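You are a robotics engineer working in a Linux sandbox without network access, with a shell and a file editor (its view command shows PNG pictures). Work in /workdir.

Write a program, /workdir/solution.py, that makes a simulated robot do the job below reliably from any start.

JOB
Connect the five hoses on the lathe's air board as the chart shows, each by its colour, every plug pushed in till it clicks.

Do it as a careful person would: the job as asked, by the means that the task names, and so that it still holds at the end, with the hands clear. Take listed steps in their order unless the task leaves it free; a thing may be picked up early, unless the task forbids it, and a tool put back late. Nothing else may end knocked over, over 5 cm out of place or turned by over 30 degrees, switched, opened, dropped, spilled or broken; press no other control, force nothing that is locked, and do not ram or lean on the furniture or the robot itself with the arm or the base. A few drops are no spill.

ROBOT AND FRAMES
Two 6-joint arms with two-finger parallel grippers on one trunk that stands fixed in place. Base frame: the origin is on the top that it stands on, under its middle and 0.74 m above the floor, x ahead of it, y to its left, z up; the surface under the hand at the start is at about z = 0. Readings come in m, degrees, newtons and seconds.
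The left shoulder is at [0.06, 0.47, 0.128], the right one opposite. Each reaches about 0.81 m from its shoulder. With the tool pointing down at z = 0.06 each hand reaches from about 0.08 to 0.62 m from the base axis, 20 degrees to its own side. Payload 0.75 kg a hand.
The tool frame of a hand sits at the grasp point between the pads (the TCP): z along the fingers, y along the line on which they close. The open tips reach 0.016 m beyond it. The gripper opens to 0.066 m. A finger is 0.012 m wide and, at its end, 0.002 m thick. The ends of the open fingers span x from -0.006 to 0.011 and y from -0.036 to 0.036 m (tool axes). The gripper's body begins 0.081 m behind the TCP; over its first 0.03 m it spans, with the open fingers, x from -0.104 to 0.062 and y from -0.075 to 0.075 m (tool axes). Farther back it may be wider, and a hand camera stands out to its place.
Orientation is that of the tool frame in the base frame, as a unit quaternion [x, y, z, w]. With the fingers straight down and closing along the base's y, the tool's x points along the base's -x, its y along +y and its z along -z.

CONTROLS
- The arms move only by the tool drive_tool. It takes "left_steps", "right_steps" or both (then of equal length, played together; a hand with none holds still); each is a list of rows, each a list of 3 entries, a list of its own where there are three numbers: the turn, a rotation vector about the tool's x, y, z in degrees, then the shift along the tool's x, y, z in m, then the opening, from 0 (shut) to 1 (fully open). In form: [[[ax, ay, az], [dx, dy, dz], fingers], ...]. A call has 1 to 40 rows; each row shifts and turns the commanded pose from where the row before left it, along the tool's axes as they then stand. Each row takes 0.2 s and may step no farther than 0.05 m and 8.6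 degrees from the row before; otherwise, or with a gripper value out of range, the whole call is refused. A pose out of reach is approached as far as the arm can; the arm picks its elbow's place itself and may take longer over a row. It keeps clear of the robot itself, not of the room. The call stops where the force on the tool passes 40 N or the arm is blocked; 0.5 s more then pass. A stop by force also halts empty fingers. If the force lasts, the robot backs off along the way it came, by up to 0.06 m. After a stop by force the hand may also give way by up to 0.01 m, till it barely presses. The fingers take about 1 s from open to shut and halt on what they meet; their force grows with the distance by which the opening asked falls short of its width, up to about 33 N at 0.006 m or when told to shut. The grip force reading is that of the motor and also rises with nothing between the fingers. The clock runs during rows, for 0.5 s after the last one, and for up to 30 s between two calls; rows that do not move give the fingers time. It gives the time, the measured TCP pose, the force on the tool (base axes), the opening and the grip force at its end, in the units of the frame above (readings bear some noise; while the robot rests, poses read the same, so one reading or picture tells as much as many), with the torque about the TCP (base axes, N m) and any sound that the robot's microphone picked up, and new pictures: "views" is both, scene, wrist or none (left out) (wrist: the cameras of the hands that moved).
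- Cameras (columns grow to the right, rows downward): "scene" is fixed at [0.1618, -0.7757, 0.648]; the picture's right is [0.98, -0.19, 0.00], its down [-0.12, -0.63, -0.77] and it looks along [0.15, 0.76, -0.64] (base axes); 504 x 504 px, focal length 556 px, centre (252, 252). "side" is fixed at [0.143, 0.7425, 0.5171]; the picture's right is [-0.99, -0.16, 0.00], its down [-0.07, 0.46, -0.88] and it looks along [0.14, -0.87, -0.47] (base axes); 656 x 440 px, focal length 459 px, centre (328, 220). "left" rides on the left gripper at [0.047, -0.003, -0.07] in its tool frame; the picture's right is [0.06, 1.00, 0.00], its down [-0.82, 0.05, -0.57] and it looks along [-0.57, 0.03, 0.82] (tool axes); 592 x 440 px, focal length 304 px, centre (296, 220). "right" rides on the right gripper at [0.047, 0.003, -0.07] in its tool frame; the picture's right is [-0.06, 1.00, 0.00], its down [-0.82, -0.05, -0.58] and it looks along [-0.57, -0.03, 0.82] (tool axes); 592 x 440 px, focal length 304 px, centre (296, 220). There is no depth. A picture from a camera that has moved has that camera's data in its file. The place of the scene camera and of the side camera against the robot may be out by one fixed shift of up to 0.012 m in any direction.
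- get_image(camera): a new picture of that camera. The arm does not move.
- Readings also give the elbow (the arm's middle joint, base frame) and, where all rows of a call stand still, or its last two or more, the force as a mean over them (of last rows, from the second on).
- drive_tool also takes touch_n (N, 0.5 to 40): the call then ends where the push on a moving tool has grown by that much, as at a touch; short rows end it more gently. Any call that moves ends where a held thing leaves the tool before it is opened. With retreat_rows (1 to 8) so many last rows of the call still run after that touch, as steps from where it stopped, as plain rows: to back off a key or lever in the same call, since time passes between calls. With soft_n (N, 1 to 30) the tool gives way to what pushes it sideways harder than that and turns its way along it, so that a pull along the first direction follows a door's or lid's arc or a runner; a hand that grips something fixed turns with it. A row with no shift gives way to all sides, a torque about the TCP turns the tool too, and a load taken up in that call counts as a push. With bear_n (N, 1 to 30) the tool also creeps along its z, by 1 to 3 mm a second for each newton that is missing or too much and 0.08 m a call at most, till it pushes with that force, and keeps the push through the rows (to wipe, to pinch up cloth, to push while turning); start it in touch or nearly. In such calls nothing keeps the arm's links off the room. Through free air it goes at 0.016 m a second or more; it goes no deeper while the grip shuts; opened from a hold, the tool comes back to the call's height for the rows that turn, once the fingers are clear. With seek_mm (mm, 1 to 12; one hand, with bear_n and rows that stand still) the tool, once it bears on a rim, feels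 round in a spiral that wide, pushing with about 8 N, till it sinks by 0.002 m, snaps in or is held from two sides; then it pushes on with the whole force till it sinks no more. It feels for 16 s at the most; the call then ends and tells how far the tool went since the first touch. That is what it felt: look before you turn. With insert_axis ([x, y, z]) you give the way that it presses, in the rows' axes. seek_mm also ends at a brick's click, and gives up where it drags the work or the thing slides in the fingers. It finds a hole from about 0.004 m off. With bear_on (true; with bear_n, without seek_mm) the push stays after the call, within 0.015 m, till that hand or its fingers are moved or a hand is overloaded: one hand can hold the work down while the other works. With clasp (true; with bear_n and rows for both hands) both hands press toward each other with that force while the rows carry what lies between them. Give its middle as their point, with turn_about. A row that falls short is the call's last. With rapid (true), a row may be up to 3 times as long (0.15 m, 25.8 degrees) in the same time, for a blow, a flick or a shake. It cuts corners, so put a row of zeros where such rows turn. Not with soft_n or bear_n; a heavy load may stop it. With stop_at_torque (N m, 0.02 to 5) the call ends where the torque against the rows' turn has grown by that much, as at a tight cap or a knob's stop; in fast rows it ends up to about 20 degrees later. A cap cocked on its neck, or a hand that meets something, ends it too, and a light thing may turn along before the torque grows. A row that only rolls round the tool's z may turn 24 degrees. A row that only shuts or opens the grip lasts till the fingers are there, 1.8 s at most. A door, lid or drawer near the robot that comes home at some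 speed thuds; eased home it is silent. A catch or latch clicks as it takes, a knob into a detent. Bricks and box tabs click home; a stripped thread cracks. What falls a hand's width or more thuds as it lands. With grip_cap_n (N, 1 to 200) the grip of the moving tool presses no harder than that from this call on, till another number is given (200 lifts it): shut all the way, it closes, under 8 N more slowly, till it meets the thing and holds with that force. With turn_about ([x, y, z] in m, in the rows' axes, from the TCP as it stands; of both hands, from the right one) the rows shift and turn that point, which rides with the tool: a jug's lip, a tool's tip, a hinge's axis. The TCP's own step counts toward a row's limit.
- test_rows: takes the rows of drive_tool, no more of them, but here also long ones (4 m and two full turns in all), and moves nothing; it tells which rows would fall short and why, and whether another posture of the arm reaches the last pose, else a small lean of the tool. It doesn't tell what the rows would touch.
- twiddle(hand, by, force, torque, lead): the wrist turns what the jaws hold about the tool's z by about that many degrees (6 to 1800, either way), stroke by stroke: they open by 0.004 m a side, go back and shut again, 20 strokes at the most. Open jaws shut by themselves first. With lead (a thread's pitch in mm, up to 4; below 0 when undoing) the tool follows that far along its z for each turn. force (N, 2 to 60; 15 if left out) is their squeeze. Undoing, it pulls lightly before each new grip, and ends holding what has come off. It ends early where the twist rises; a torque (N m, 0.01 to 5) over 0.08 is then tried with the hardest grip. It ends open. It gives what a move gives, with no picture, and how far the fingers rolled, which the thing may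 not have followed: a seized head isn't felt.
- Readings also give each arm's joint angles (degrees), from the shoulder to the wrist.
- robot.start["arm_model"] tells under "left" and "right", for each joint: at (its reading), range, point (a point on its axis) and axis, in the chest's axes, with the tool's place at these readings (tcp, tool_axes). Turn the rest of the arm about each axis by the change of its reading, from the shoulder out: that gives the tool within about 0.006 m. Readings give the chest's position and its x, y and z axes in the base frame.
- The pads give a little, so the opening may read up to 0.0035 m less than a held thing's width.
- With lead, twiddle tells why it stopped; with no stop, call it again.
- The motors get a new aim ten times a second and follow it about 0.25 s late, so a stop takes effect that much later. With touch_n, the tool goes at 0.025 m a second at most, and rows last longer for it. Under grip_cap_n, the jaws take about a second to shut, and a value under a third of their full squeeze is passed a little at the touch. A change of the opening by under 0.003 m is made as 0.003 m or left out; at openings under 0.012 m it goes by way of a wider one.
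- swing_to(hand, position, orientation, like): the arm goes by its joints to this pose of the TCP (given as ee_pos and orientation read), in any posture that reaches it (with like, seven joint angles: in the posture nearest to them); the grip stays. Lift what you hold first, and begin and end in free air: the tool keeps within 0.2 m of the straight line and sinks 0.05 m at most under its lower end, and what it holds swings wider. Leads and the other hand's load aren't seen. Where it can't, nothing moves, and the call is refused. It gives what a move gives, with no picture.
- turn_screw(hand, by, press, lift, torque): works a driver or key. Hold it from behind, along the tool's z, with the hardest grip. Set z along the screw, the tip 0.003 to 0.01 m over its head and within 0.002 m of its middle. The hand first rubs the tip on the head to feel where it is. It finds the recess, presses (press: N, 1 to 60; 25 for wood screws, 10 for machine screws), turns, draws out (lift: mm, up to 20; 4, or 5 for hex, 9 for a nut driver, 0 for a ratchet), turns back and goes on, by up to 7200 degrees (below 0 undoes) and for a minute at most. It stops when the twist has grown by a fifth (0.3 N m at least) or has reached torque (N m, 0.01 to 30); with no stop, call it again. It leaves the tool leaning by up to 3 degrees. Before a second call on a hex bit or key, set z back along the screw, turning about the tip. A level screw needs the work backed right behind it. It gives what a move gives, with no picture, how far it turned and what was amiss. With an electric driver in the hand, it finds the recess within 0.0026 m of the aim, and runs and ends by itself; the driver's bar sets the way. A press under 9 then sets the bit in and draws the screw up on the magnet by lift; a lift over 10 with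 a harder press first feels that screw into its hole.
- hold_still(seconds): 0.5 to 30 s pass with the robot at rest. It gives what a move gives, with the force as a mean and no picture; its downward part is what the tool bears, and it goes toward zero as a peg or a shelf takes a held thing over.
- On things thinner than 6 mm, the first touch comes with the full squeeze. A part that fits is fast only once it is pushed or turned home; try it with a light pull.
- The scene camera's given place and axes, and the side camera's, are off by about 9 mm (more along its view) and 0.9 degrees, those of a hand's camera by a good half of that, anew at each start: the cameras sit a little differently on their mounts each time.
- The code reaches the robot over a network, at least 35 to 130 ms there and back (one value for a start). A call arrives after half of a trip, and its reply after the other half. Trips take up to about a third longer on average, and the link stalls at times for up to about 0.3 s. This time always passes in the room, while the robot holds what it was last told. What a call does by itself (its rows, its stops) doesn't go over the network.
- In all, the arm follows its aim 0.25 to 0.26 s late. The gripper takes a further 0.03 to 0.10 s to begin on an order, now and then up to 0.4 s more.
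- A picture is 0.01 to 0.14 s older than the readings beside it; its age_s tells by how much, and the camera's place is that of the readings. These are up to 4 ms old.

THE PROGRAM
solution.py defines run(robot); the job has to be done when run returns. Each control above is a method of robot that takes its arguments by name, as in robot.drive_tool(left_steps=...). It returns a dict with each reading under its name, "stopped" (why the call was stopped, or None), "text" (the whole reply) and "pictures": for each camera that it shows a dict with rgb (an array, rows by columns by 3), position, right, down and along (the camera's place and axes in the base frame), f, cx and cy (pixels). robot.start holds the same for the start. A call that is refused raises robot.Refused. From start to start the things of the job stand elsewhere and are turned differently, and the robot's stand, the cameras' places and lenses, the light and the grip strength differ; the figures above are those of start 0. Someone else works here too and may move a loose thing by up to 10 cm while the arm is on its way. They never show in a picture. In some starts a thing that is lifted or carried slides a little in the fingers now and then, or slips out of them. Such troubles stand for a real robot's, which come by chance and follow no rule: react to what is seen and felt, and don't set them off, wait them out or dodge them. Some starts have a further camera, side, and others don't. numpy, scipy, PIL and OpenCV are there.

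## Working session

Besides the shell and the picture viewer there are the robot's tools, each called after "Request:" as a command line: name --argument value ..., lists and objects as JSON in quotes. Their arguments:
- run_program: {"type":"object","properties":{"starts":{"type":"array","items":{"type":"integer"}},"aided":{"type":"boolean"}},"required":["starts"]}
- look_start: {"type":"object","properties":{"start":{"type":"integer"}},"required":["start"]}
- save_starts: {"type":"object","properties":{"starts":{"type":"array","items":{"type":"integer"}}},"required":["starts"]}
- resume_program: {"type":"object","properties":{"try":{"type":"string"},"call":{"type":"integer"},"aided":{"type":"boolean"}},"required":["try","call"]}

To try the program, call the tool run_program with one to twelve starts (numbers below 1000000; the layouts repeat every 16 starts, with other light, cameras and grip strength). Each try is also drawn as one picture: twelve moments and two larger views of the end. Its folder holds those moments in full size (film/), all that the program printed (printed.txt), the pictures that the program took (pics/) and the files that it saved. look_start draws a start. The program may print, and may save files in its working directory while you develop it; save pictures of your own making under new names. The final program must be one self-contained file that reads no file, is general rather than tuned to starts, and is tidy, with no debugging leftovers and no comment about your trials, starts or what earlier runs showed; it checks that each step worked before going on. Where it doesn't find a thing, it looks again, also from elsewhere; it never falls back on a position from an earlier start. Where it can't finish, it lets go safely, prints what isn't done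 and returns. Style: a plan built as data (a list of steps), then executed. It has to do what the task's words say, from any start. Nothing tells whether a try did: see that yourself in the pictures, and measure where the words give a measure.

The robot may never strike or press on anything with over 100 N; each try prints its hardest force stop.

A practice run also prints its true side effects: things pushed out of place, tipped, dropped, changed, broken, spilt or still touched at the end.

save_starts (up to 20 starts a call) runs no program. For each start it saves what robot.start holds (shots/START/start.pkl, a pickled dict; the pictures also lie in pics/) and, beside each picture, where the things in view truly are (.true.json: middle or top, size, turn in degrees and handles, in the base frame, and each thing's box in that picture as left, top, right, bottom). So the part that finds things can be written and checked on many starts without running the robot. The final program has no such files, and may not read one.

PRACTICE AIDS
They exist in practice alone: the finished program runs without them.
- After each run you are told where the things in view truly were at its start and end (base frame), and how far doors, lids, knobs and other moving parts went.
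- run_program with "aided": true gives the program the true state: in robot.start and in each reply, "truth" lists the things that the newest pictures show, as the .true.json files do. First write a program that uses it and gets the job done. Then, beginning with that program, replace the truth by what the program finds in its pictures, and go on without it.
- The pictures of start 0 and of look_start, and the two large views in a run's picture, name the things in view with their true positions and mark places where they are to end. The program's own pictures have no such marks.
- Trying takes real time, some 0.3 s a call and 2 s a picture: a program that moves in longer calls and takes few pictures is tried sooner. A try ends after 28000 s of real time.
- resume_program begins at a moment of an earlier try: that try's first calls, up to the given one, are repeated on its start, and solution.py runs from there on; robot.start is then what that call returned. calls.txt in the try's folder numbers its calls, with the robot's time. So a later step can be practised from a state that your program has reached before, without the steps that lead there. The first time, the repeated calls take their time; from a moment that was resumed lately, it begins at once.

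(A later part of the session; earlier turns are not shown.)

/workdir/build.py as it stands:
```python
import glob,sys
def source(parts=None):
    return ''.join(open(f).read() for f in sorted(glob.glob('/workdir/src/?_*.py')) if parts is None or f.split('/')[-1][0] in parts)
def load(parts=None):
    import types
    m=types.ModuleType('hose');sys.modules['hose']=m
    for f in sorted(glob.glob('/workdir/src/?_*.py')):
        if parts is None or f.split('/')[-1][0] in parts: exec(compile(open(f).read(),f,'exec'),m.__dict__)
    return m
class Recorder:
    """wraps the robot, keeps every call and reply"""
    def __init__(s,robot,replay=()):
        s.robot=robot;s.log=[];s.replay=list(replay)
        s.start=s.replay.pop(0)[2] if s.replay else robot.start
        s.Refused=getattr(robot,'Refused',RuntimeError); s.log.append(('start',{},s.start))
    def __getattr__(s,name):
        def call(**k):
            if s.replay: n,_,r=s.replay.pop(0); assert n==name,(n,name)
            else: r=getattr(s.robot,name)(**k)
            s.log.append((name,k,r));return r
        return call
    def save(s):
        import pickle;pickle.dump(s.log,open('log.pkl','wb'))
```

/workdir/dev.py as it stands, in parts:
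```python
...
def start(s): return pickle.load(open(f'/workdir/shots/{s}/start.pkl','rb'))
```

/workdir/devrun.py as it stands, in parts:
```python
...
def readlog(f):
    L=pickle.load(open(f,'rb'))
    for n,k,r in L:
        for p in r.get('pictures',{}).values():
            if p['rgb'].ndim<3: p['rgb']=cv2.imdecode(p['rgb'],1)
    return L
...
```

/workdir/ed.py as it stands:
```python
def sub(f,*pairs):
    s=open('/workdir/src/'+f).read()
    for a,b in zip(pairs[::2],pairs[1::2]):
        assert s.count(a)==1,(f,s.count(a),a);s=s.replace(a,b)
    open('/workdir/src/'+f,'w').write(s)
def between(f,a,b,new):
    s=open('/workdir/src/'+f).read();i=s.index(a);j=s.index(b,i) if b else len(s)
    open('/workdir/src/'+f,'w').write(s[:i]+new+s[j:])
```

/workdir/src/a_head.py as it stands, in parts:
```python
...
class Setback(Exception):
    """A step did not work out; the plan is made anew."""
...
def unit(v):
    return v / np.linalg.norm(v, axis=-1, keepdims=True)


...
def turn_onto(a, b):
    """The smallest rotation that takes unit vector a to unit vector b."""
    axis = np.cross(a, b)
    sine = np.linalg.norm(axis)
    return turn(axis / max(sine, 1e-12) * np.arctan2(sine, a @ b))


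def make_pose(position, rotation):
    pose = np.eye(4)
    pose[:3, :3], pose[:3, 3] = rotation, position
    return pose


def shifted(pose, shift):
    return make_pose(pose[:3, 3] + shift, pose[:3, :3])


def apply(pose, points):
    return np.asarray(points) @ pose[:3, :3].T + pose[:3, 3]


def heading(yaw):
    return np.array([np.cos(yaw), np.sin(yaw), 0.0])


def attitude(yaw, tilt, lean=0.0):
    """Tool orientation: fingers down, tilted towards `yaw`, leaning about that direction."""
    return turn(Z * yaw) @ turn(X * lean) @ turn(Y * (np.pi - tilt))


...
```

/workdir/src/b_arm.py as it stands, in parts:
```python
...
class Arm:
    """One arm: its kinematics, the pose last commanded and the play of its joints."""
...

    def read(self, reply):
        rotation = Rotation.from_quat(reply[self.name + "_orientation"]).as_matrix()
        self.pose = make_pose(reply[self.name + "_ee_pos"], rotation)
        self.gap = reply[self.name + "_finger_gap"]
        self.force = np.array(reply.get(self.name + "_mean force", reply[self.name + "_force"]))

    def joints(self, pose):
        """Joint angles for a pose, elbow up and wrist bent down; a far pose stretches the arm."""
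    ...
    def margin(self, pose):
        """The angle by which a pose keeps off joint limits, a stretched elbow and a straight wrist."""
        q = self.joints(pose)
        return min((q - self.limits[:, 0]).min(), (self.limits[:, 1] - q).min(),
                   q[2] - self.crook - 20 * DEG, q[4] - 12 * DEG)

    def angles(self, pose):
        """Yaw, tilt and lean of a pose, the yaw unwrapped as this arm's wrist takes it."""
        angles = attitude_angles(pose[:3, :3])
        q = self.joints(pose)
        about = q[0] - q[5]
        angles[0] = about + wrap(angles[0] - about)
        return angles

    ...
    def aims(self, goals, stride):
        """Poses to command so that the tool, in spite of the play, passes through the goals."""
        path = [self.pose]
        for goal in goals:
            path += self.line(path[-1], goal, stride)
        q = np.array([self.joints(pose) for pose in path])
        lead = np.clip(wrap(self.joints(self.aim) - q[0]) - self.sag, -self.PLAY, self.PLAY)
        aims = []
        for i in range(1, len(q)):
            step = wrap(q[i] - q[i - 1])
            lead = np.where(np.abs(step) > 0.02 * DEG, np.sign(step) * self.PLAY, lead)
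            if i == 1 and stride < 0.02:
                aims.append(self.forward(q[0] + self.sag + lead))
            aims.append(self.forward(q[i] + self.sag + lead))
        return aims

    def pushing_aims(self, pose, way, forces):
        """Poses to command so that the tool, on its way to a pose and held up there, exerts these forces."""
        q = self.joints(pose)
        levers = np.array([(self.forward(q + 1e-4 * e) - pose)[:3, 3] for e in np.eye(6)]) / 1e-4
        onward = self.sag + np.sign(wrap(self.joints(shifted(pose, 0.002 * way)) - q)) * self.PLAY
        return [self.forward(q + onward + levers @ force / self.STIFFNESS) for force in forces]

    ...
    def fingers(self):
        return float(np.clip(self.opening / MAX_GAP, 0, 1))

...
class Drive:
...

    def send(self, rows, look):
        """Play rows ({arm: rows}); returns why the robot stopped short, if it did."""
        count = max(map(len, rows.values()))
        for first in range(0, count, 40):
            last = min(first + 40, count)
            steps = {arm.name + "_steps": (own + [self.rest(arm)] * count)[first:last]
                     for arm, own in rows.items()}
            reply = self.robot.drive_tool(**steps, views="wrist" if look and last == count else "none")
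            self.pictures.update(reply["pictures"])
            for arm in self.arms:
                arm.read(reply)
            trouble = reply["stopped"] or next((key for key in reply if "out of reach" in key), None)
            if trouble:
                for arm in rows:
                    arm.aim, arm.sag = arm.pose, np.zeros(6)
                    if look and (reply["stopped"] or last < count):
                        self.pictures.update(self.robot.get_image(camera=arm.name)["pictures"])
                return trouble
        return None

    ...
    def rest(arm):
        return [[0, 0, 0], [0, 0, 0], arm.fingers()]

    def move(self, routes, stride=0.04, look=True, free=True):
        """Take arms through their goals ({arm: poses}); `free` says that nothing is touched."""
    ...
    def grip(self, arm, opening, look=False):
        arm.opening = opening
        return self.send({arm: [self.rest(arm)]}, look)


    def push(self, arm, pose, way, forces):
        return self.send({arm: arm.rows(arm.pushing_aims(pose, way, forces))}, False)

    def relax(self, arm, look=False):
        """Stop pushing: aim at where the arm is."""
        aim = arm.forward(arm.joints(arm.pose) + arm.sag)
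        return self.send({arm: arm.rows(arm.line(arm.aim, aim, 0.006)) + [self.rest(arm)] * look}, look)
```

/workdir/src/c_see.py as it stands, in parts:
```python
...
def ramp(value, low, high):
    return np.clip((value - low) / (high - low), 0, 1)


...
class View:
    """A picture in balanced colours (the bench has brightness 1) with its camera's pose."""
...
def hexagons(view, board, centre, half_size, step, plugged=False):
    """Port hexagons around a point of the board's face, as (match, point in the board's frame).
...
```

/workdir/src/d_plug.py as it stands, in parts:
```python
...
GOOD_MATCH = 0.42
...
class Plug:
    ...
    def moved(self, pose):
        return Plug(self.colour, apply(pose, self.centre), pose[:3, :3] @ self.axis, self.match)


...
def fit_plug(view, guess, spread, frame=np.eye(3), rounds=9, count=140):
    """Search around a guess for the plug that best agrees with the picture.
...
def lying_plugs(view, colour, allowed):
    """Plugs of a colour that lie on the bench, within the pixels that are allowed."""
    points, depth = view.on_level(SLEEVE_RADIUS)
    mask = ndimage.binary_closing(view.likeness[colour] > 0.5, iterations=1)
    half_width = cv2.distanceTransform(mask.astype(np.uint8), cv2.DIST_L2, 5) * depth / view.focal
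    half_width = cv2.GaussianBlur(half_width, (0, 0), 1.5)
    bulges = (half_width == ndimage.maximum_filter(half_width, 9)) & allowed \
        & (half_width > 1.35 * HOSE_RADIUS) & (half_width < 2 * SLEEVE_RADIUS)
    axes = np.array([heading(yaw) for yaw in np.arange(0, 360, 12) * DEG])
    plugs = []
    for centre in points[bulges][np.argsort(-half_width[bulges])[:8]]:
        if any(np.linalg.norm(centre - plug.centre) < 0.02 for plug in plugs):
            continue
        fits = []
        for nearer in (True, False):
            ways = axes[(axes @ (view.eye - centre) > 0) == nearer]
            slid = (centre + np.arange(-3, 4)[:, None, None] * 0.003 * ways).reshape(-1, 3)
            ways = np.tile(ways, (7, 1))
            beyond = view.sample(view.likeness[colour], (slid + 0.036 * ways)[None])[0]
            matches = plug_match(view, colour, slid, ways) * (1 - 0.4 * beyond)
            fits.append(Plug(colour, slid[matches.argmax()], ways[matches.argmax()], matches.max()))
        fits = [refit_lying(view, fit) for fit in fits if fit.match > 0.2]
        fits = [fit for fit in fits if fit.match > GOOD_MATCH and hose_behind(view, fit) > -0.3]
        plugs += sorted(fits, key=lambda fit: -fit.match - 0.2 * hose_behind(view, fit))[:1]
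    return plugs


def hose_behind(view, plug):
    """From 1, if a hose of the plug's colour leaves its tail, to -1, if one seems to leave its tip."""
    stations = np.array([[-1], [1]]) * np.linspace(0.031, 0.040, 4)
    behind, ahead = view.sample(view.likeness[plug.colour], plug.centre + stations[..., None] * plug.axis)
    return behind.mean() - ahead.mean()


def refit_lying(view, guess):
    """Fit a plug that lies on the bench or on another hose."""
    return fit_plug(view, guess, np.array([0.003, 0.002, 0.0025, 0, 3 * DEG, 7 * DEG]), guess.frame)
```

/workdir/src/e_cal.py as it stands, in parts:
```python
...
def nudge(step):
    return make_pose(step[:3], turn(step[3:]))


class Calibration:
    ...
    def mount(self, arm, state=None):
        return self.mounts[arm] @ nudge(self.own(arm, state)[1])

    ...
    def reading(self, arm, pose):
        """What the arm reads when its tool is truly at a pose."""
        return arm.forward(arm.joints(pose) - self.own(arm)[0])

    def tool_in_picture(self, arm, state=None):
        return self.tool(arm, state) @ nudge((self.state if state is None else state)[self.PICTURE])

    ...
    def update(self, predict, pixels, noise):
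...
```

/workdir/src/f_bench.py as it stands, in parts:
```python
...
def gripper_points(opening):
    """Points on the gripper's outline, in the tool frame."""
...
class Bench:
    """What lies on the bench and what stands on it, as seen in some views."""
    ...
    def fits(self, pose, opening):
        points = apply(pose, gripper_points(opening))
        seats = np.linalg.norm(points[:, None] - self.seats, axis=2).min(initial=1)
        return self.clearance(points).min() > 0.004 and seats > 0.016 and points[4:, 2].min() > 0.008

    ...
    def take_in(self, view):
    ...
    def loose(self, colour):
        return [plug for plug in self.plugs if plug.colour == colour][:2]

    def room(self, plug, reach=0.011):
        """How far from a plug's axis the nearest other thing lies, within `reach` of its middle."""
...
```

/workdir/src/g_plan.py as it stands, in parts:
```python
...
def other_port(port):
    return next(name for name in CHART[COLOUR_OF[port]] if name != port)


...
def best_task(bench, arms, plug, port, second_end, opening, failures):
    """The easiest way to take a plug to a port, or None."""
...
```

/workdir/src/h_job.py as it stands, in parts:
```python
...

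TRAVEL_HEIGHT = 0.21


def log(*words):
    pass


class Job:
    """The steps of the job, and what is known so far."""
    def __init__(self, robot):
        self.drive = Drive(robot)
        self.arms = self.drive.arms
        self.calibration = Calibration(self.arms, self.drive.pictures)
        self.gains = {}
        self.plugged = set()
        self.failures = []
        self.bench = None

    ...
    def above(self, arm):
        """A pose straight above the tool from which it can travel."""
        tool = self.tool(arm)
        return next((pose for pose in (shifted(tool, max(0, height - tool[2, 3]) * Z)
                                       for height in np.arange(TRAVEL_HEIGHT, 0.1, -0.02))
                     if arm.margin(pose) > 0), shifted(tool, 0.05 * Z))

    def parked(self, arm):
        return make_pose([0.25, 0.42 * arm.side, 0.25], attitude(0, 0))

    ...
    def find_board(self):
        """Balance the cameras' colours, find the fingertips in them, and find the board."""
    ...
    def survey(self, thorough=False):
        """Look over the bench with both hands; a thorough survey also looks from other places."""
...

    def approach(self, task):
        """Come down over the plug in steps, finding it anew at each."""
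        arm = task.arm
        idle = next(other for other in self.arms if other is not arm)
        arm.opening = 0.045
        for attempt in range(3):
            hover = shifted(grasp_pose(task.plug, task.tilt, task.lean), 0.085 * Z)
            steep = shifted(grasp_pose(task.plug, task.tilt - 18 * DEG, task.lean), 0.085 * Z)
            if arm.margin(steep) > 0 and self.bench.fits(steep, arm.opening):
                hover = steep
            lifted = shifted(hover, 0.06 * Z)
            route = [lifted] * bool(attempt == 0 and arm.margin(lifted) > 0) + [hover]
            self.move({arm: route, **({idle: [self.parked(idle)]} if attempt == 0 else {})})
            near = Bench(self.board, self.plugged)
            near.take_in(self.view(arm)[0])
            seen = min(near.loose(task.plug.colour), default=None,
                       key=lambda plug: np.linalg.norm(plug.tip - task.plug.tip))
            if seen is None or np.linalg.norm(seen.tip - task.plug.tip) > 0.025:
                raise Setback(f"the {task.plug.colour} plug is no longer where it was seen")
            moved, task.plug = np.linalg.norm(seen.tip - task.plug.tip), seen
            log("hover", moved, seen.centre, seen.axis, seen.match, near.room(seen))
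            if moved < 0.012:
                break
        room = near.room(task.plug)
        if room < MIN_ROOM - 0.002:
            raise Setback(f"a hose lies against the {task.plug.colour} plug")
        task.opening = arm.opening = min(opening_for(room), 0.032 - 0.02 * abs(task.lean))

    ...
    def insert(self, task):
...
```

```bash
cd /workdir && cp -r src src_015 && python3 - <<'EOF'
from ed import *
sub('d_plug.py','''        fits = [fit for fit in fits if fit.match > GOOD_MATCH and hose_behind(view, fit) > -0.3]
        plugs += sorted(fits, key=lambda fit: -fit.match - 0.2 * hose_behind(view, fit))[:1]
''','''        for fit in fits:
            fit.match -= 0.15 * (1 - hose_behind(view, fit))
        plugs += sorted((fit for fit in fits if fit.match > GOOD_MATCH), key=lambda fit: -fit.match)[:1]
''')
sub('b_arm.py','''        q = np.array([self.joints(pose) for pose in path])
''','''        q = np.array([self.joints(pose) for pose in path])
        q[1:] = np.clip(q[1:], self.limits[:, 0] + 2 * DEG, self.limits[:, 1] - 2 * DEG)
''','''            self.pictures.update(reply["pictures"])
            for arm in self.arms:
                arm.read(reply)
''','''            self.read(reply)
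''','''    def send(self, rows, look):''','''    def read(self, reply):
        self.pictures.update(reply["pictures"])
        for arm in self.arms:
            arm.read(reply)

    def send(self, rows, look):''','''        return self.send({arm: [self.rest(arm)]}, look)


''','''        return self.send({arm: [self.rest(arm)]}, look)

''','''    def relax(self, arm''','''    def seek(self, arm, way):
        """Feel round for a hole, pressing along `way` (tool axes)."""
        self.read(self.robot.drive_tool(**{arm.name + "_steps": [self.rest(arm)] * 2},
                                        bear_n=10, seek_mm=4, insert_axis=way.tolist()))
        arm.aim = arm.pose

    def relax(self, arm''')
EOF
python3 - <<'EOF'
import sys;sys.path.insert(0,'/workdir')
import build,devrun,numpy as np
H=build.load();D=H.DEG
L=devrun.readlog('/workdir/runs/015_start0/log.pkl');arms=[H.Arm(n,L[0][2]) for n in('left','right')]
print(arms[0].limits/D)
for face in (.43,.33):
  board=H.make_pose([face,-.06,0],np.eye(3));b=H.Bench(board,set())
  for port in H.PORT_Y:
    P=H.apply(board,H.PORT_POINTS[port]*[1,1,0]);row=[]
    for yaw in range(-45,46,15):
        E=H.Plug('',P-.34*H.heading(yaw*D)+.0075*H.Z,-H.heading(yaw*D))
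        t=H.best_task(b,arms,E,H.other_port(port),True,.03,[])
        arm=arms[0] if P[1]>-.05 else arms[1]
        m=[arm.margin(H.make_pose(P-d*H.heading(yaw*D)+.28*H.Z,H.attitude(yaw*D,20*D)))/D for d in (.22,.15)]
        row.append((f'{t.arm.name[0]}{t.cost:3.1f}' if t else '  - ')+f'[{m[0]:3.0f}{m[1]:4.0f}]')
    print(face,f'{port:6}',' '.join(row))
EOF
```

```text
[[-175.  175.]
 [-104.   70.]
 [   2.  178.]
 [-175.  175.]
 [-105.  126.]
 [-175.  175.]]
0.43 OUT    l2.8[ 41  47]   - [ 43  48] l0.0[ 40  45] l0.0[ 36  40] l0.0[ 30  34] l0.0[ 22  26] l0.0[  9  16]
0.43 TEST   l2.8[ 46  49] l0.1[ 45  48] l0.0[ 41  44] l0.0[ 34  37] l0.2[ 26  29] l0.0[  8  16] l0.0[-20 -20]
0.43 SUPPLY l3.0[ 49  49] l2.5[ 46  47] l2.5[ 40  41] l2.5[ 30  32] l3.1[  9   9] l2.5[-20 -20] l3.4[-20 -20]
0.43 GAUGE  l2.9[ 49  48] l2.5[ 45  44] l2.5[ 37  34] l3.1[ 22  14] l2.5[-20 -20] l3.0[-20 -20] l5.0[-20 -20]
0.43 VALVE  l0.9[ 48  39] l0.6[ 43  32] l0.6[ 30  16] l1.1[-18 -20] l0.8[-20 -20] l2.4[-20 -20] r2.9[-20 -20]
0.43 P      r0.5[-20 -20] r0.0[-20 -20] r0.3[ 19  19] r0.0[ 32  34] r0.0[ 40  42] r0.0[ 46  47] r0.7[ 48  49]
0.43 A      r2.5[-20 -20] r2.5[  5  13] r2.8[ 25  28] r2.5[ 34  37] r2.5[ 41  44] r2.6[ 45  48] r0.3[ 47  49]
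0.43 B      r2.5[-20   7] r2.5[ 19  23] r2.5[ 29  32] r2.5[ 35  39] r2.5[ 41  45] r3.2[ 44  48] r0.2[ 44  48]
0.43 CLOSE  r0.0[ 17  22] r0.0[ 25  29] r0.0[ 31  36] r0.0[ 35  41]   - [ 39  45]   - [ 40  46] r2.5[ 37  44]
0.43 OPEN   r0.0[ 23  27] r0.0[ 28  33] r0.0[ 31  38]   - [ 34  42]   - [ 37  44]   - [ 35  43] r2.5[ 32  39]
0.33 OUT      - [ 34  42]   - [ 31  41] l0.0[ 29  37] l0.0[ 27  33] l0.0[ 24  29] l1.5[ 19  23] l0.2[ 10  16]
0.33 TEST     - [ 40  46] l0.0[ 37  44] l0.0[ 34  39] l0.0[ 29  33]   - [ 21  26]   - [ 10  17] l0.2[-20   2]
0.33 SUPPLY l2.6[ 45  48] l2.5[ 40  44] l2.5[ 34  37]   - [ 26  29]   - [ 13  18] l4.2[-20 -20] l3.0[-20 -20]
0.33 GAUGE  l2.5[ 46  48] r2.2[ 41  43] l3.5[ 33  35]   - [ 21  24]   - [-20 -20] r1.1[-20 -20] r1.1[-20 -20]
0.33 VALVE  l0.2[ 46  46] l0.2[ 40  40]   - [ 30  26]   - [ -5  -8] r3.5[-20 -20] l1.5[-20 -20] r2.5[-20 -20]
0.33 P      r0.2[-20 -20] l5.1[-20  -0]   - [ 16  21] r1.6[ 27  31] r0.0[ 34  38] r0.0[ 40  44] r0.2[ 44  48]
0.33 A      r2.5[-20  -3]   - [  9  16]   - [ 21  25] r2.5[ 29  33] r2.5[ 34  39] r2.5[ 37  44]   - [ 41  47]
0.33 B      r2.8[  3  12]   - [ 16  21] r2.8[ 24  28] r2.5[ 28  33] r2.5[ 31  38]   - [ 34  42]   - [ 37  44]
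0.33 CLOSE  r0.6[ 15  20] r0.0[ 21  25] r0.0[ 24  29] r0.0[ 25  32]   - [ 24  35]   - [ 27  38]   - [ 25  38]
0.33 OPEN   r0.0[ 19  22] r0.0[ 21  25] r0.0[ 21  27] r2.0[ 18  29]   - [ 13  33]   - [ 13  34]   - [ 17  30]
```

```bash
cd /workdir && cat > src/g_plan.py <<'EOF'


# ---------------------------------------------------------------- choosing what to do

HELD_AT = np.array([0.0, 0.0, 0.012])  # where the sleeve is held, in the tool frame
TILTS = np.array([20, 12, 28, 35]) * DEG
LEANS = np.array([0, 10, -10, 20, -20, 28, -28]) * DEG
LOOK_DISTANCE = 0.032  # from a plug's tip to its port when both are looked at
TIGHT_ROOM = 0.012  # from a plug's axis to the nearest hose, for a finger just to fit between
LOOP_REACH = 0.18  # how far a connected hose stands out from the board
LAY_YAWS = np.arange(-60, 61, 7.5) * DEG
COLOUR_OF = {port: colour for colour, ports in CHART.items() for port in ports}


@dataclass(eq=False)
class Task:
    """A port, the arm that serves it, and how that arm takes and holds the plug."""
    arm: Arm
    port: str
    plug: Plug = None  # where the plug lies; None if it is in the port
    tilt: float = TILTS[0]
    lean: float = 0.0
    port_lean: float = 0.0
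    lay_yaw: float = None  # the way in which a first end's hose is laid out behind it
    cost: float = 0.0
    held: Plug = None  # the plug in the tool frame

    @property
    def colour(self):
        return COLOUR_OF[self.port]


def other_port(port):
    return next(name for name in CHART[COLOUR_OF[port]] if name != port)


def grasp_pose(plug, tilt, lean):
    rotation = attitude(plug.yaw, tilt, lean)
    return make_pose(plug.centre - 0.002 * plug.axis - rotation @ HELD_AT, rotation)


def as_grasped(colour, tilt):
    axis = attitude(0, tilt).T @ X
    return Plug(colour, HELD_AT + 0.002 * axis, axis)


def port_pose(board, port, held, lean, distance):
    """The tool pose that has a held plug on a port's axis, its tip at a distance from the face."""
    rotation = attitude(0, TILTS[0], lean)
    rotation = turn_onto(rotation @ held.axis, X) @ rotation
    return board @ make_pose(PORT_POINTS[port] - distance * X - rotation @ held.tip, rotation)


def hanging_pose(board, port, tilt, yaw):
    """The tool pose, high before a port, in which the hose hangs straight behind its plug."""
    return board @ make_pose(PORT_Y[port] * Y - 0.21 * heading(yaw) + 0.28 * Z, attitude(yaw, tilt))


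def opening_for(room):
    return np.clip(2 * room - 0.008, 0.020, 0.032)


def strain(arm, poses):
    """A cost for working near the limits of an arm; infinite beyond them."""
    margin = min(arm.margin(pose) for pose in poses)
    return np.inf if margin < 3 * DEG else ramp(margin, 20 * DEG, 0) ** 2


def grasp_cost(bench, arm, plug, tilt, lean):
    pose = grasp_pose(plug, tilt, lean)
    if not bench.fits(pose, 0.028):
        return np.inf
    return strain(arm, [pose, shifted(pose, 0.09 * Z)]) + (lean / (20 * DEG)) ** 2 + abs(tilt - TILTS[0]) / (25 * DEG)


def port_task(board, arm, port, tilt=TILTS[0]):
    """How an arm best serves a port."""
    def cost(lean):
        seated, before = (port_pose(board, port, as_grasped("", tilt), lean, distance)
                          for distance in (-SEAT_DEPTH, LOOK_DISTANCE))
        return strain(arm, [seated, shifted(before, 0.06 * Z)]) + 0.5 * (lean / (20 * DEG)) ** 2

    lean = min(LEANS[:5], key=cost)
    return Task(arm, port, tilt=tilt, port_lean=lean, cost=cost(lean))


def cheapest(tasks):
    return min((task for task in tasks if task.cost < np.inf), key=lambda task: task.cost, default=None)


def ways_to_connect(bench, arms, plug, port, second_end):
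    """Tasks that take a lying plug to a port; a second end should bend its hose into a plain U."""
    for arm, tilt in itertools.product(arms, TILTS):
        task = port_task(bench.board, arm, port, tilt)
        if task.cost < np.inf:
            cost, task.lean = min((grasp_cost(bench, arm, plug, tilt, lean), lean) for lean in LEANS)
            task.plug, task.cost = plug, task.cost + cost
            if second_end:
                seated = port_pose(bench.board, port, as_grasped("", tilt), task.port_lean, 0)
                swing = arm.angles(seated)[0] - arm.angles(grasp_pose(plug, tilt, task.lean))[0]
                clockwise = plug.yaw % (2 * np.pi) + swing < np.pi
                task.cost += 2.5 * (clockwise != (PORT_Y[port] > PORT_Y[other_port(port)]))
            yield task


def laying_costs(bench, arms, port):
    """For each way of laying a hose out from a port, how hard its other end will be to connect."""
    costs = []
    for yaw in LAY_YAWS:
        way = -heading(yaw)
        end = Plug(COLOUR_OF[port], PORT_Y[port] * Y + (HOSE_LENGTH + 0.045) * way, way).moved(bench.board)
        end.centre[2] = SLEEVE_RADIUS
        task = cheapest(ways_to_connect(bench, arms, end, other_port(port), True))
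        costs.append(min(task.cost if task else 6, 6) + 0.5 * (bench.room(end, 0.025) < 0.025))
    return ndimage.gaussian_filter1d(costs, 1.2, mode="nearest") + (LAY_YAWS / (45 * DEG)) ** 2


def plan_laying(bench, task, costs):
    poses = (hanging_pose(bench.board, task.port, task.tilt, yaw) for yaw in LAY_YAWS)
    costs = costs + [min(strain(task.arm, [pose]), 5) for pose in poses]
    task.lay_yaw = LAY_YAWS[costs.argmin()]
    task.cost += costs.min()


def covered(bench, plug, colours):
    """Whether a plug lies under the loop that one of these hoses makes once it is connected."""
    x, y, _ = apply(np.linalg.inv(bench.board), plug.centre)
    return x > -LOOP_REACH and any(PORT_Y[CHART[colour][1]] - 0.03 < y < PORT_Y[CHART[colour][0]] + 0.03
                                   for colour in colours if colour != plug.colour)


def order_cost(bench, colour, looped):
    """Hoses that would end under the others' loops go first, and so do those near the board."""
    def buried(hose, colours):
        return sum(covered(bench, plug, colours) for plug in bench.loose(hose)) ** 2

    from_board = bench.board[0, 3] - np.mean([plug.centre[0] for plug in bench.loose(colour)])
    return 12 * min(from_board, LOOP_REACH) - 1.5 * buried(colour, CHART) \
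        + sum(buried(other, looped | {colour}) for other in CHART.keys() - looped - {colour})


def choose_task(bench, arms, plugged, failures):
    """The best thing to do next, or None if no plug can be taken.

    A hose that is in one port is finished first. If its loose end is out of reach,
    the other end is taken out again so that the hose can be laid out anew.
    """
    looped = {colour for colour, ports in CHART.items() if plugged.issuperset(ports)}
    tasks = []
    for port in [port for port in PORT_Y if COLOUR_OF[port] not in looped]:
        second_end = other_port(port) in plugged
        if port in plugged:
            ways = [port_task(bench.board, arm, port) for arm in arms]
        else:
            ways = [task for plug in bench.loose(COLOUR_OF[port])
                    for task in ways_to_connect(bench, arms, plug, port, second_end)]
        ways = [task for task in ways if task.cost < np.inf]
        laying = laying_costs(bench, arms, port) if ways and not second_end else None
        for task in ways:
            if laying is not None:
                plan_laying(bench, task, laying)
            task.cost += 3 * sum(task.colour == old.colour and same_start(task, old) for old in failures)
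            if task.plug is None:
                task.cost -= 3
                continue
            task.cost += 2 * ramp(bench.room(task.plug), 0.02, 0.008) + (bench.room(task.plug, 0.035) < SLEEVE_RADIUS) \
                + 3 * ramp(task.plug.match, 0.58, GOOD_MATCH) + 3 * covered(bench, task.plug, looped) \
                + (-10 if second_end else order_cost(bench, task.colour, looped))
        tasks += ways
    return cheapest(tasks)


def same_start(task, other):
    if task.plug is None or other.plug is None:
        return task.plug is other.plug
    return np.linalg.norm(task.plug.centre - other.plug.centre) < 0.02
EOF
python3 - <<'EOF'
from ed import *
between('h_job.py','    def approach(self, task):',None,'''    def make_way(self, arm):
        """The route that parks the other arm."""
        idle = next(other for other in self.arms if other is not arm)
        far = np.linalg.norm((self.tool(idle) - self.parked(idle))[:3, 3]) > 0.03
        return {idle: [self.parked(idle)]} if far else {}

    def approach(self, task):
        """Come down over the plug in steps, finding it anew at each."""
        arm = task.arm
        arm.opening = 0.045
        for attempt in range(3):
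            hover = shifted(grasp_pose(task.plug, task.tilt, task.lean), 0.085 * Z)
            steep = shifted(grasp_pose(task.plug, task.tilt - 18 * DEG, task.lean), 0.085 * Z)
            if arm.margin(steep) > 0 and self.bench.fits(steep, arm.opening):
                hover = steep
            self.move({arm: [shifted(hover, 0.06 * Z)] * (attempt == 0) + [hover], **self.make_way(arm)})
            near = Bench(self.board, self.plugged)
            near.take_in(self.view(arm)[0])
            seen = min(near.loose(task.colour), default=None,
                       key=lambda plug: np.linalg.norm(plug.tip - task.plug.tip))
            if seen is None or np.linalg.norm(seen.tip - task.plug.tip) > 0.025:
                raise Setback(f"the {task.colour} plug is no longer where it was seen")
            moved, task.plug = np.linalg.norm(seen.tip - task.plug.tip), seen
            log("hover", moved, seen.centre, seen.axis, seen.match, near.room(seen))
            if moved < 0.012:
                break
        arm.opening = min(opening_for(near.room(task.plug)), 0.032 - 0.02 * abs(task.lean))

    def grasp(self, task):
        """Look once more from close by, go down to the bench and close the fingers on the sleeve."""
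        arm = task.arm
        for _ in range(3):
            pose = grasp_pose(task.plug, task.tilt, task.lean)
            self.move({arm: [shifted(pose, 0.028 * Z)]}, stride=0.02)
            seen = refit_lying(self.view(arm)[0], task.plug)
            log("close", seen.centre, seen.axis, seen.match)
            if seen.match < 0.8 * GOOD_MATCH:
                raise Setback(f"the {task.colour} plug is no longer under the hand")
            moved, task.plug = np.linalg.norm(seen.tip - task.plug.tip), seen
            if moved < 0.004:
                break
        pose = grasp_pose(task.plug, task.tilt, task.lean)
        lowest = apply(pose, gripper_points(arm.opening))[:, 2].min()
        pose = shifted(pose, min(0, lowest + 0.0005) * pose[:3, 2])
        self.move({arm: [shifted(pose, 0.012 * Z), pose]}, stride=0.008, look=False, free=False)
        log("down", self.tool(arm)[:3, 3] - pose[:3, 3], arm.force)
        self.close_on_sleeve(task)

    def close_on_sleeve(self, task):
        if self.drive.grip(task.arm, 0):
            self.drive.grip(task.arm, 0)
        if not SLEEVE_GAPS[0] < task.arm.gap < SLEEVE_GAPS[1]:
            raise Setback(f"the fingers did not close on the {task.colour} sleeve")
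        task.held = as_grasped(task.colour, task.tilt)

    def unplug(self, task):
        """Take a plug by its sleeve and draw it out of its port."""
        arm = task.arm
        depth = self.look_at_port(task)
        if depth is None:
            raise Setback(f"port {task.port} is empty")
        pose = port_pose(self.board, task.port, as_grasped("", task.tilt), task.port_lean, -depth)
        arm.opening = 0.028
        self.move({arm: [shifted(pose, -0.035 * pose[:3, 2])]}, stride=0.02, look=False)
        self.move({arm: [pose]}, stride=0.008, look=False, free=False)
        self.close_on_sleeve(task)
        self.plugged.discard(task.port)
        self.move({arm: [shifted(pose, -0.05 * self.board[:3, 0])]}, stride=0.008, look=False)

    def look_at_held(self, task):
        """Find the plug in the fingers; returns the ports that show beside it."""
        arm = task.arm
        _, ports = self.view(arm)
        view = View(self.drive.pictures[arm.name], self.calibration.mount(arm), self.gains[arm], shaded=True)
        for widen in (1, 2.5):
            spread = np.array([0.003 * widen, 0.0006, 0.002 * widen, 0, 3 * DEG * widen, 1.5 * DEG])
            across = np.cross(task.held.axis, Y)
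            held = fit_plug(view, task.held, spread, np.array([task.held.axis, Y, across]).T, rounds=12, count=200)
            if held.match > GOOD_MATCH:
                break
        log("held", held.centre, held.axis, held.match, arm.gap, ports)
        if arm.gap < SLEEVE_GAPS[0] or held.match < 0.7 * GOOD_MATCH:
            raise Setback(f"the {task.colour} plug has slipped")
        task.held = held
        return ports

    def at_port(self, task, distance):
        return port_pose(self.board, task.port, task.held, task.port_lean, distance)

    def look_pose(self, task):
        """Before the port, so that the camera sees it between the fingers."""
        pose = self.at_port(task, LOOK_DISTANCE)
        return shifted(pose, pose[:3, 1] * 0.6 * self.calibration.mount(task.arm)[1, 3])

    def carry(self, task):
        """Bring the plug before its port. A first end goes by way of a height, to lay its hose out straight."""
        self.secure.clear()
        tool = self.tool(task.arm)
        lifted = shifted(tool, max(0.02, 0.095 - tool[2, 3]) * Z)
        route = [shifted(tool, 0.5 * (lifted - tool)[:3, 3]),
                 shifted(lifted, min(0, self.board[0, 3] - 0.1 - lifted[0, 3]) * X)]
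        if task.lay_yaw is not None:
            route.append(hanging_pose(self.board, task.port, task.tilt, task.lay_yaw))
        self.move({task.arm: route + [shifted(self.at_port(task, 0.065), 0.04 * Z)]}, stride=0.03)
        self.look_at_held(task)

    def align(self, task):
        """Look at plug and port together until a further look changes nothing."""
        arm = task.arm
        for _ in range(5):
            if arm.margin(self.at_port(task, -SEAT_DEPTH)) < 0 or np.abs(task.held.centre - HELD_AT).max() > 0.014:
                raise Setback(f"the {task.colour} plug sits badly in the fingers")
            self.move({arm: [self.look_pose(task)]}, stride=0.015)
            ports = self.look_at_held(task)
            off = np.linalg.norm(apply(self.look_pose(task), task.held.tip) - apply(self.tool(arm), task.held.tip))
            log("align", off)
            if task.port in ports and off < 0.003:
                return
        if task.port not in ports:
            raise Setback(f"port {task.port} cannot be seen")

    def tip_offset(self, task):
        """The held plug's tip, from the port, in the board's axes."""
        tip = apply(self.calibration.tool_in_picture(task.arm), task.held.tip)
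        return apply(np.linalg.inv(self.board), tip) - PORT_POINTS[task.port]

    def insert(self, task):
        """Push the plug into its port; where the tip meets the rim, feel round for the hole."""
        arm = task.arm
        for aside in AIM_OFFSETS:
            self.align(task)
            undo = np.linalg.inv(nudge(self.calibration.state[self.calibration.PICTURE]))

            def aim(distance):
                return shifted(self.at_port(task, distance), aside) @ undo

            for distance in (0.013, 0.007, 0.004, 0.0033, 0.003, 0.003):
                self.move({arm: [aim(distance)]}, stride=0.008, look=False, free=distance > 0.0035)
                log("near", self.tip_offset(task))
                if distance < 0.005 and np.linalg.norm((self.tip_offset(task) - aside)[1:]) < 0.0006:
                    break
            self.push(arm, aim(0), (0, 4, 8, 12, 16, 19))
            log("in", self.tip_offset(task), arm.force)
            if self.tip_offset(task)[0] < 0.0015:
                self.drive.relax(arm)
                self.drive.seek(arm, task.held.axis)
                log("wiggled", self.tip_offset(task), arm.force)
            if self.tip_offset(task)[0] > 0.0015:
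                self.push(arm, aim(-SEAT_DEPTH), (12, 18, 21, 23))
                log("pushed", self.tip_offset(task), arm.force)
            self.drive.relax(arm, look=True)
            self.look_at_held(task)
            log("seen", self.tip_offset(task))
            if self.tip_offset(task)[0] > 0.003:
                return
            back = shifted(self.tool(arm), -0.015 * self.board[:3, 0])
            self.move({arm: [back]}, stride=0.008, look=False, free=False)
        raise Setback(f"the {task.colour} plug does not enter port {task.port}")

    def push(self, arm, pose, forces):
        """Push towards the board with these forces, one after the other."""
        trouble = self.drive.push(arm, self.calibration.reading(arm, pose), self.board[:3, 0], forces)
        if trouble:
            log("STOP", trouble)

    def release(self, task):
        """Open the fingers and draw them off the plug."""
        self.drive.grip(task.arm, 0.028)
        task.held = None
        tool = self.tool(task.arm)
        self.move({task.arm: [shifted(tool, -0.03 * tool[:3, 2])]}, stride=0.015, look=False)

    def look_at_port(self, task):
        """See from above how deep a port's plug is in it; None if the port is empty."""
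        arm, port = task.arm, PORT_POINTS[task.port]
        arm.opening = MAX_GAP
        if self.make_way(arm):
            self.move(self.make_way(arm), look=False)
        self.plugged.add(task.port)
        for back, tilt in ((0.04, 8), (0.06, 18), (0.03, 3)):
            pose = self.board @ make_pose(port + [-back, 0, 0.06], attitude(0, tilt * DEG, task.port_lean))
            self.move({arm: [pose]}, stride=0.025)
            view, _ = self.view(arm)
            found = hexagons(view, self.board, port, (0.005, 0.005), 0.0004, plugged=True)
            if not found:
                continue
            board = self.board @ make_pose(found[0][1], np.eye(3))
            guess = Plug(task.colour, (SEAT_DEPTH - 0.002 - TIP) * X, X).moved(board)
            plug = fit_plug(view, guess, np.array([0.003, 0.0005, 0.0002, 0, 1 * DEG, 2 * DEG]), guess.frame, rounds=12)
            depth = apply(np.linalg.inv(board), plug.centre)[0] + TIP
            log("depth", task.port, depth, plug.match, found[0][0], found[0][1] - port)
            if plug.match > GOOD_MATCH:
                return depth
        self.plugged.discard(task.port)
        return None

    def make_sure(self, task):
        """Check that a plug is fully home, and press it there if it is not."""
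        for force in (26, 30, 34, None):
            depth = self.look_at_port(task)
            if depth is None:
                raise Setback(f"port {task.port} is empty")
            if depth > HOME_DEPTH:
                self.secure.add(task.port)
                return
            if force:
                self.press_home(task, depth, force)
        raise Setback(f"the plug in port {task.port} does not go home")

    def press_home(self, task, depth, force):
        """Close the fingers loosely behind the sleeve and push on its shoulder."""
        arm = task.arm
        held = as_grasped("", task.tilt)
        held.centre = held.centre + 0.019 * held.axis - 0.004 * Z
        behind = port_pose(self.board, task.port, held, task.port_lean, 0.003 - depth)
        arm.opening = 0.026
        self.move({arm: [shifted(behind, -0.03 * behind[:3, 2])]}, stride=0.02, look=False)
        self.move({arm: [behind]}, stride=0.008, look=False, free=False)
        self.drive.grip(arm, 0.0095)
        self.push(arm, port_pose(self.board, task.port, held, task.port_lean, -SEAT_DEPTH), np.linspace(0, force, 6))
        self.drive.relax(arm)
        self.release(task)

    def let_go(self, task):
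        """Lay down whatever the hand holds and lift the hand clear."""
        arm = task.arm
        tool = self.tool(arm)
        if arm.opening == 0 and arm.gap > 0.003 and tool[2, 3] > 0.035:
            over = shifted(tool, min(0, self.board[0, 3] - 0.15 - tool[0, 3]) * X)
            self.move({arm: [over, shifted(over, (0.024 - over[2, 3]) * Z)]}, stride=0.02, look=False, free=False)
        self.drive.grip(arm, max(arm.opening, 0.028))
        tool = self.tool(arm)
        self.move({arm: [shifted(tool, max(0.02, 0.1 - tool[2, 3]) * Z)]}, stride=0.02, look=False, free=False)
        task.held = None

    def withdraw(self):
        """Take both hands up and out of the way."""
        self.move({arm: [self.above(arm), self.parked(arm)] for arm in self.arms}, look=False, free=False)

    def next_plan(self):
        """A task and the steps that carry it out; no steps if there is nothing more to be done."""
        if len(self.plugged) == len(PORT_Y):
            port = next((port for port in PORT_Y if port not in self.secure), None)
            if port is None:
                return None, []
            task = cheapest(port_task(self.board, arm, port) for arm in self.arms)
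            stuck = sum(old.port == port and old.plug is None for old in self.failures) % 2
            log("verify", port, stuck)
            return task, RECONNECT if stuck else INSPECT
        for thorough in (False, True):
            self.survey(thorough)
            task = choose_task(self.bench, self.arms, self.plugged, self.failures)
            log("bench", [(p.colour, p.centre, round(p.yaw / DEG), p.match, self.bench.room(p)) for p in self.bench.plugs])
            if task and task.plug:
                break
        if task is None:
            return None, []
        log("task", task.arm.name, task.port, task.plug.centre if task.plug else np.zeros(3), task.tilt / DEG, task.lean / DEG, task.port_lean / DEG, task.cost, None if task.lay_yaw is None else task.lay_yaw / DEG)
        return task, CONNECT if task.plug else RECONNECT


# ---------------------------------------------------------------- the plan

CONNECT = [Job.approach, Job.grasp, Job.carry, Job.insert, Job.release, Job.make_sure]
RECONNECT = [Job.unplug, Job.carry, Job.insert, Job.release, Job.make_sure]
INSPECT = [Job.make_sure]
AT_THE_PORT = (Job.unplug, Job.insert, Job.release)
MAX_SETBACKS = 14


def carry_out(job, task, steps):
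    """Do a task's steps; after a setback, let go and see what state its port is in."""
    for step in steps:
        try:
            step(job, task)
        except Setback as setback:
            log("SETBACK", setback)
            job.failures.append(task)
            job.let_go(task)
            if step in AT_THE_PORT:
                job.look_at_port(task)
            return


def run(robot):
    job = Job(robot)
    job.find_board()
    for _ in range(50):
        task, steps = job.next_plan()
        if not steps or len(job.failures) > MAX_SETBACKS:
            break
        carry_out(job, task, steps)
    job.withdraw()
    log("left", PORT_Y.keys() - job.secure)
''')
sub('h_job.py','''TRAVEL_HEIGHT = 0.21
''','''TRAVEL_HEIGHT = 0.21
SLEEVE_GAPS = (0.0115, 0.016)  # what the opening reads with a sleeve in the fingers
HOME_DEPTH = 0.0063  # how deep a latched plug's stem is seen to be, at the least
AIM_OFFSETS = np.array([[0, 0, 1], [0, 0, 2.5], [0, 1.5, 0], [0, -1.5, 1]]) / 1000  # one for each try at a port
''','''        self.plugged = set()
''','''        self.plugged = set()
        self.secure = set()  # ports whose plug was seen home, with nothing carried since
''')
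sub('b_arm.py','levers @ force / self.STIFFNESS','levers @ way * force / self.STIFFNESS')
EOF
cat > t_plan.py <<'EOF'
import build,devrun,numpy as np,pickle,glob,json,time
H=build.load();D=H.DEG
for s in range(16):
    st=pickle.load(open(f'shots/{s}/start.pkl','rb'));arms=[H.Arm(n,st) for n in('left','right')]
    T={}
    for f in glob.glob(f'shots/{s}/pics/*.true.json'):
        j=json.load(open(f));j=j if isinstance(j,list) else j.get('things',j)
        for t in j: T[(t['name'],tuple(t['centre']))]=t
    face={2:.33,9:.38}.get(s,.43);b=H.Bench(H.make_pose([face,-.06,0],np.eye(3)),set())
    for c in H.CHART:
        P=[np.array(k[1]) for k in T if k[0]==c+' hose plug']
        if len(P)==2:
            for p,q in (P,P[::-1]): b.plugs.append(H.Plug(c,p,H.unit((p-q)*[1,1,0]),.7))
            b.hoses[c]=np.linspace(P[0],P[1],200)
    plugged=set();o=[];t0=time.time()
    while True:
        t=H.choose_task(b,arms,plugged,[])
        if t is None: break
        o.append(f'{t.arm.name[0]}{t.port}({t.plug.centre[0]:.2f},{t.plug.centre[1]:.2f})/{t.lean/D:.0f} lay{t.lay_yaw/D:.0f} c{t.cost:.1f}')
        plugged|=set(H.CHART[t.colour]);b.plugs=[p for p in b.plugs if p.colour!=t.colour];b.hoses[t.colour]=np.empty((0,3));b2=H.Bench(b.board,plugged);b.seats=b2.seats
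    print(s,' | '.join(o),f'{time.time()-t0:.0f}s')
EOF
python3 t_plan.py
```

```text
0 rP(0.31,0.10)/0 lay7 c-3.3 | lTEST(0.31,0.31)/0 lay0 c0.2 | lOUT(0.18,-0.05)/0 lay7 c2.2 | rCLOSE(0.14,-0.05)/0 lay-7 c2.3 | rOPEN(0.23,-0.07)/0 lay-22 c2.3 10s
1 rP(0.25,-0.26)/-10 lay7 c-3.3 | rCLOSE(0.31,-0.36)/0 lay-7 c-3.4 | rOPEN(0.33,-0.48)/0 lay-22 c-0.1 | lTEST(0.28,0.33)/0 lay0 c2.2 | lOUT(0.21,0.27)/0 lay7 c2.2 11s
2 rCLOSE(0.20,-0.02)/0 lay-15 c-3.3 | rP(0.29,0.09)/-28 lay22 c-1.0 | lTEST(0.23,0.32)/0 lay-7 c0.8 | rOPEN(0.24,-0.11)/-10 lay-22 c3.6 | lOUT(0.04,0.30)/-10 lay7 c2.6 11s
3 rP(0.33,0.12)/0 lay7 c-4.2 | lTEST(0.38,0.21)/-20 lay0 c-4.1 | rOPEN(0.27,-0.15)/0 lay-22 c0.3 | lOUT(0.24,0.31)/0 lay7 c2.2 | rCLOSE(0.22,-0.44)/0 lay-15 c2.3 11s
4 rP(0.37,0.09)/-20 lay7 c-0.2 | lOUT(0.34,0.25)/0 lay7 c1.4 | rOPEN(0.32,-0.39)/0 lay-22 c1.3 | rCLOSE(0.22,-0.38)/0 lay-15 c0.8 | lTEST(0.19,-0.14)/0 lay0 c2.2 11s
5 lVALVE(0.35,0.20)/-10 lay-7 c-2.7 | rOPEN(0.26,-0.35)/0 lay-22 c0.3 | lTEST(0.37,0.38)/0 lay-15 c0.0 | rCLOSE(0.19,-0.00)/0 lay-7 c2.3 | lOUT(0.19,-0.10)/0 lay0 c2.6 12s
6 rP(0.32,0.11)/-10 lay7 c-3.7 | lTEST(0.33,0.31)/0 lay0 c0.1 | lOUT(0.18,0.21)/0 lay7 c2.3 | rCLOSE(0.12,-0.01)/0 lay-7 c2.3 | rOPEN(0.20,0.01)/0 lay-22 c2.6 11s
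7 rCLOSE(0.36,-0.45)/10 lay-15 c-0.3 | lOUT(0.32,0.40)/0 lay7 c0.3 | lTEST(0.40,0.38)/0 lay0 c-0.4 | rP(0.31,-0.01)/0 lay7 c0.8 | rOPEN(0.27,-0.44)/0 lay-22 c0.6 11s
8 rP(0.29,-0.24)/0 lay7 c-3.6 | lTEST(0.39,0.33)/-20 lay0 c0.6 | rOPEN(0.29,-0.13)/0 lay-22 c-0.3 | lOUT(0.23,0.02)/0 lay7 c2.2 | rCLOSE(0.21,-0.06)/0 lay-15 c2.3 10s
9 rP(0.28,-0.24)/0 lay15 c-4.0 | rOPEN(0.24,-0.39)/0 lay-22 c0.4 | lTEST(0.24,0.02)/0 lay-7 c0.9 | lOUT(0.17,0.06)/0 lay7 c2.0 | rCLOSE(0.20,-0.10)/0 lay-15 c2.3 10s
10 rOPEN(0.19,-0.42)/0 lay-22 c2.1 | rCLOSE(0.12,-0.33)/-10 lay-15 c3.7 | lTEST(0.20,-0.10)/0 lay0 c6.2 | lOUT(0.15,0.25)/0 lay7 c6.4 7s
11 rP(0.33,-0.22)/0 lay7 c-2.9 | lTEST(0.27,0.33)/0 lay0 c1.2 | rOPEN(0.40,-0.49)/0 lay-22 c0.5 | rCLOSE(0.18,-0.41)/0 lay-7 c0.8 | lOUT(0.25,0.20)/0 lay7 c2.2 11s
12 rP(0.36,0.09)/-20 lay7 c-2.2 | lOUT(0.33,0.34)/0 lay7 c1.3 | lTEST(0.40,0.37)/0 lay0 c0.5 | rOPEN(0.28,-0.36)/0 lay-22 c0.8 | rCLOSE(0.22,-0.43)/0 lay-15 c2.3 10s
13 rP(0.34,-0.15)/0 lay7 c-2.8 | lOUT(0.34,0.38)/0 lay7 c1.3 | rCLOSE(0.21,-0.38)/0 lay-15 c1.8 | lTEST(0.29,0.29)/0 lay0 c3.2 | rOPEN(0.39,-0.05)/-28 lay-22 c4.5 10s
14 rP(0.36,0.13)/-20 lay7 c-2.0 | rOPEN(0.34,-0.45)/0 lay-22 c0.5 | rCLOSE(0.24,-0.10)/0 lay-7 c3.3 | lOUT(0.18,-0.10)/0 lay0 c3.6 8s
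15 rCLOSE(0.34,-0.33)/10 lay-7 c-3.9 | lVALVE(0.34,0.17)/0 lay-15 c-3.2 | rOPEN(0.33,-0.41)/0 lay-22 c0.3 | lTEST(0.21,0.29)/0 lay0 c2.2 | lOUT(0.13,-0.10)/0 lay7 c2.2 11s
```

```bash
cd /workdir && cat > t_feas.py <<'EOF'
import build,devrun,numpy as np,pickle,glob,json,time
np.set_printoptions(precision=3,suppress=True)
H=build.load();D=H.DEG
for s in range(16):
    st=pickle.load(open(f'shots/{s}/start.pkl','rb'));arms=[H.Arm(n,st) for n in('left','right')]
    T={}
    for f in glob.glob(f'shots/{s}/pics/*.true.json'):
        j=json.load(open(f));j=j if isinstance(j,list) else j.get('things',j)
        for t in j: T[(t['name'],tuple(t['centre']))]=t
    face={2:.33,9:.38}.get(s,.43);b=H.Bench(H.make_pose([face,-.06,0],np.eye(3)),set())
    for c in H.CHART:
        P=[np.array(k[1]) for k in T if k[0]==c+' hose plug']
        if len(P)!=2: print(s,c,'only',P);continue
        for p,q in (P,P[::-1]):
            pl=H.Plug(c,p,H.unit((p-q)*[1,1,0]),.7)
            t=H.cheapest(t for port in H.CHART[c] for t in H.ways_to_connect(b,arms,pl,port,False))
            if t is None:
                alt=[(a.name[0],ti,le) for le in (0,10,-10,20,-20,28,-28,35,-35,42,-42) for ti in (0,-15,-30,15,30,45) for a in arms if H.grasp_cost(b,a,pl,ti*D,le*D)<9e9]
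                print(s,c,p,round(pl.yaw/D),alt[:4])
EOF
python3 t_feas.py
```

```text
2 blue [ 0.081 -0.039  0.007] -84 [('r', -30, 0), ('r', -30, -10), ('l', -15, -20), ('r', -15, -20)]
2 green [ 0.185 -0.449  0.007] -100 []
7 blue [0.41  0.074 0.007] -74 []
8 green [ 0.424 -0.445  0.007] -67 [('r', -15, 0), ('r', -30, 0), ('r', 0, 10), ('r', -15, 10)]
9 red [ 0.185 -0.442  0.007] -92 []
10 white [0.4   0.073 0.007] 89 [('l', 0, -28), ('r', 15, -35), ('r', 0, -42)]
10 white [ 0.394 -0.269  0.007] -91 [('r', 0, 28), ('r', 0, 35)]
13 green [ 0.403 -0.396  0.007] -88 [('r', -30, 20), ('r', -15, 28), ('r', -30, 28), ('r', 0, 42)]
14 yellow [0.407 0.312 0.007] 88 [('l', 0, 0), ('l', -15, 0), ('l', -30, 0), ('l', -30, 10)]
14 green [ 0.42  -0.115  0.008] 76 []
```

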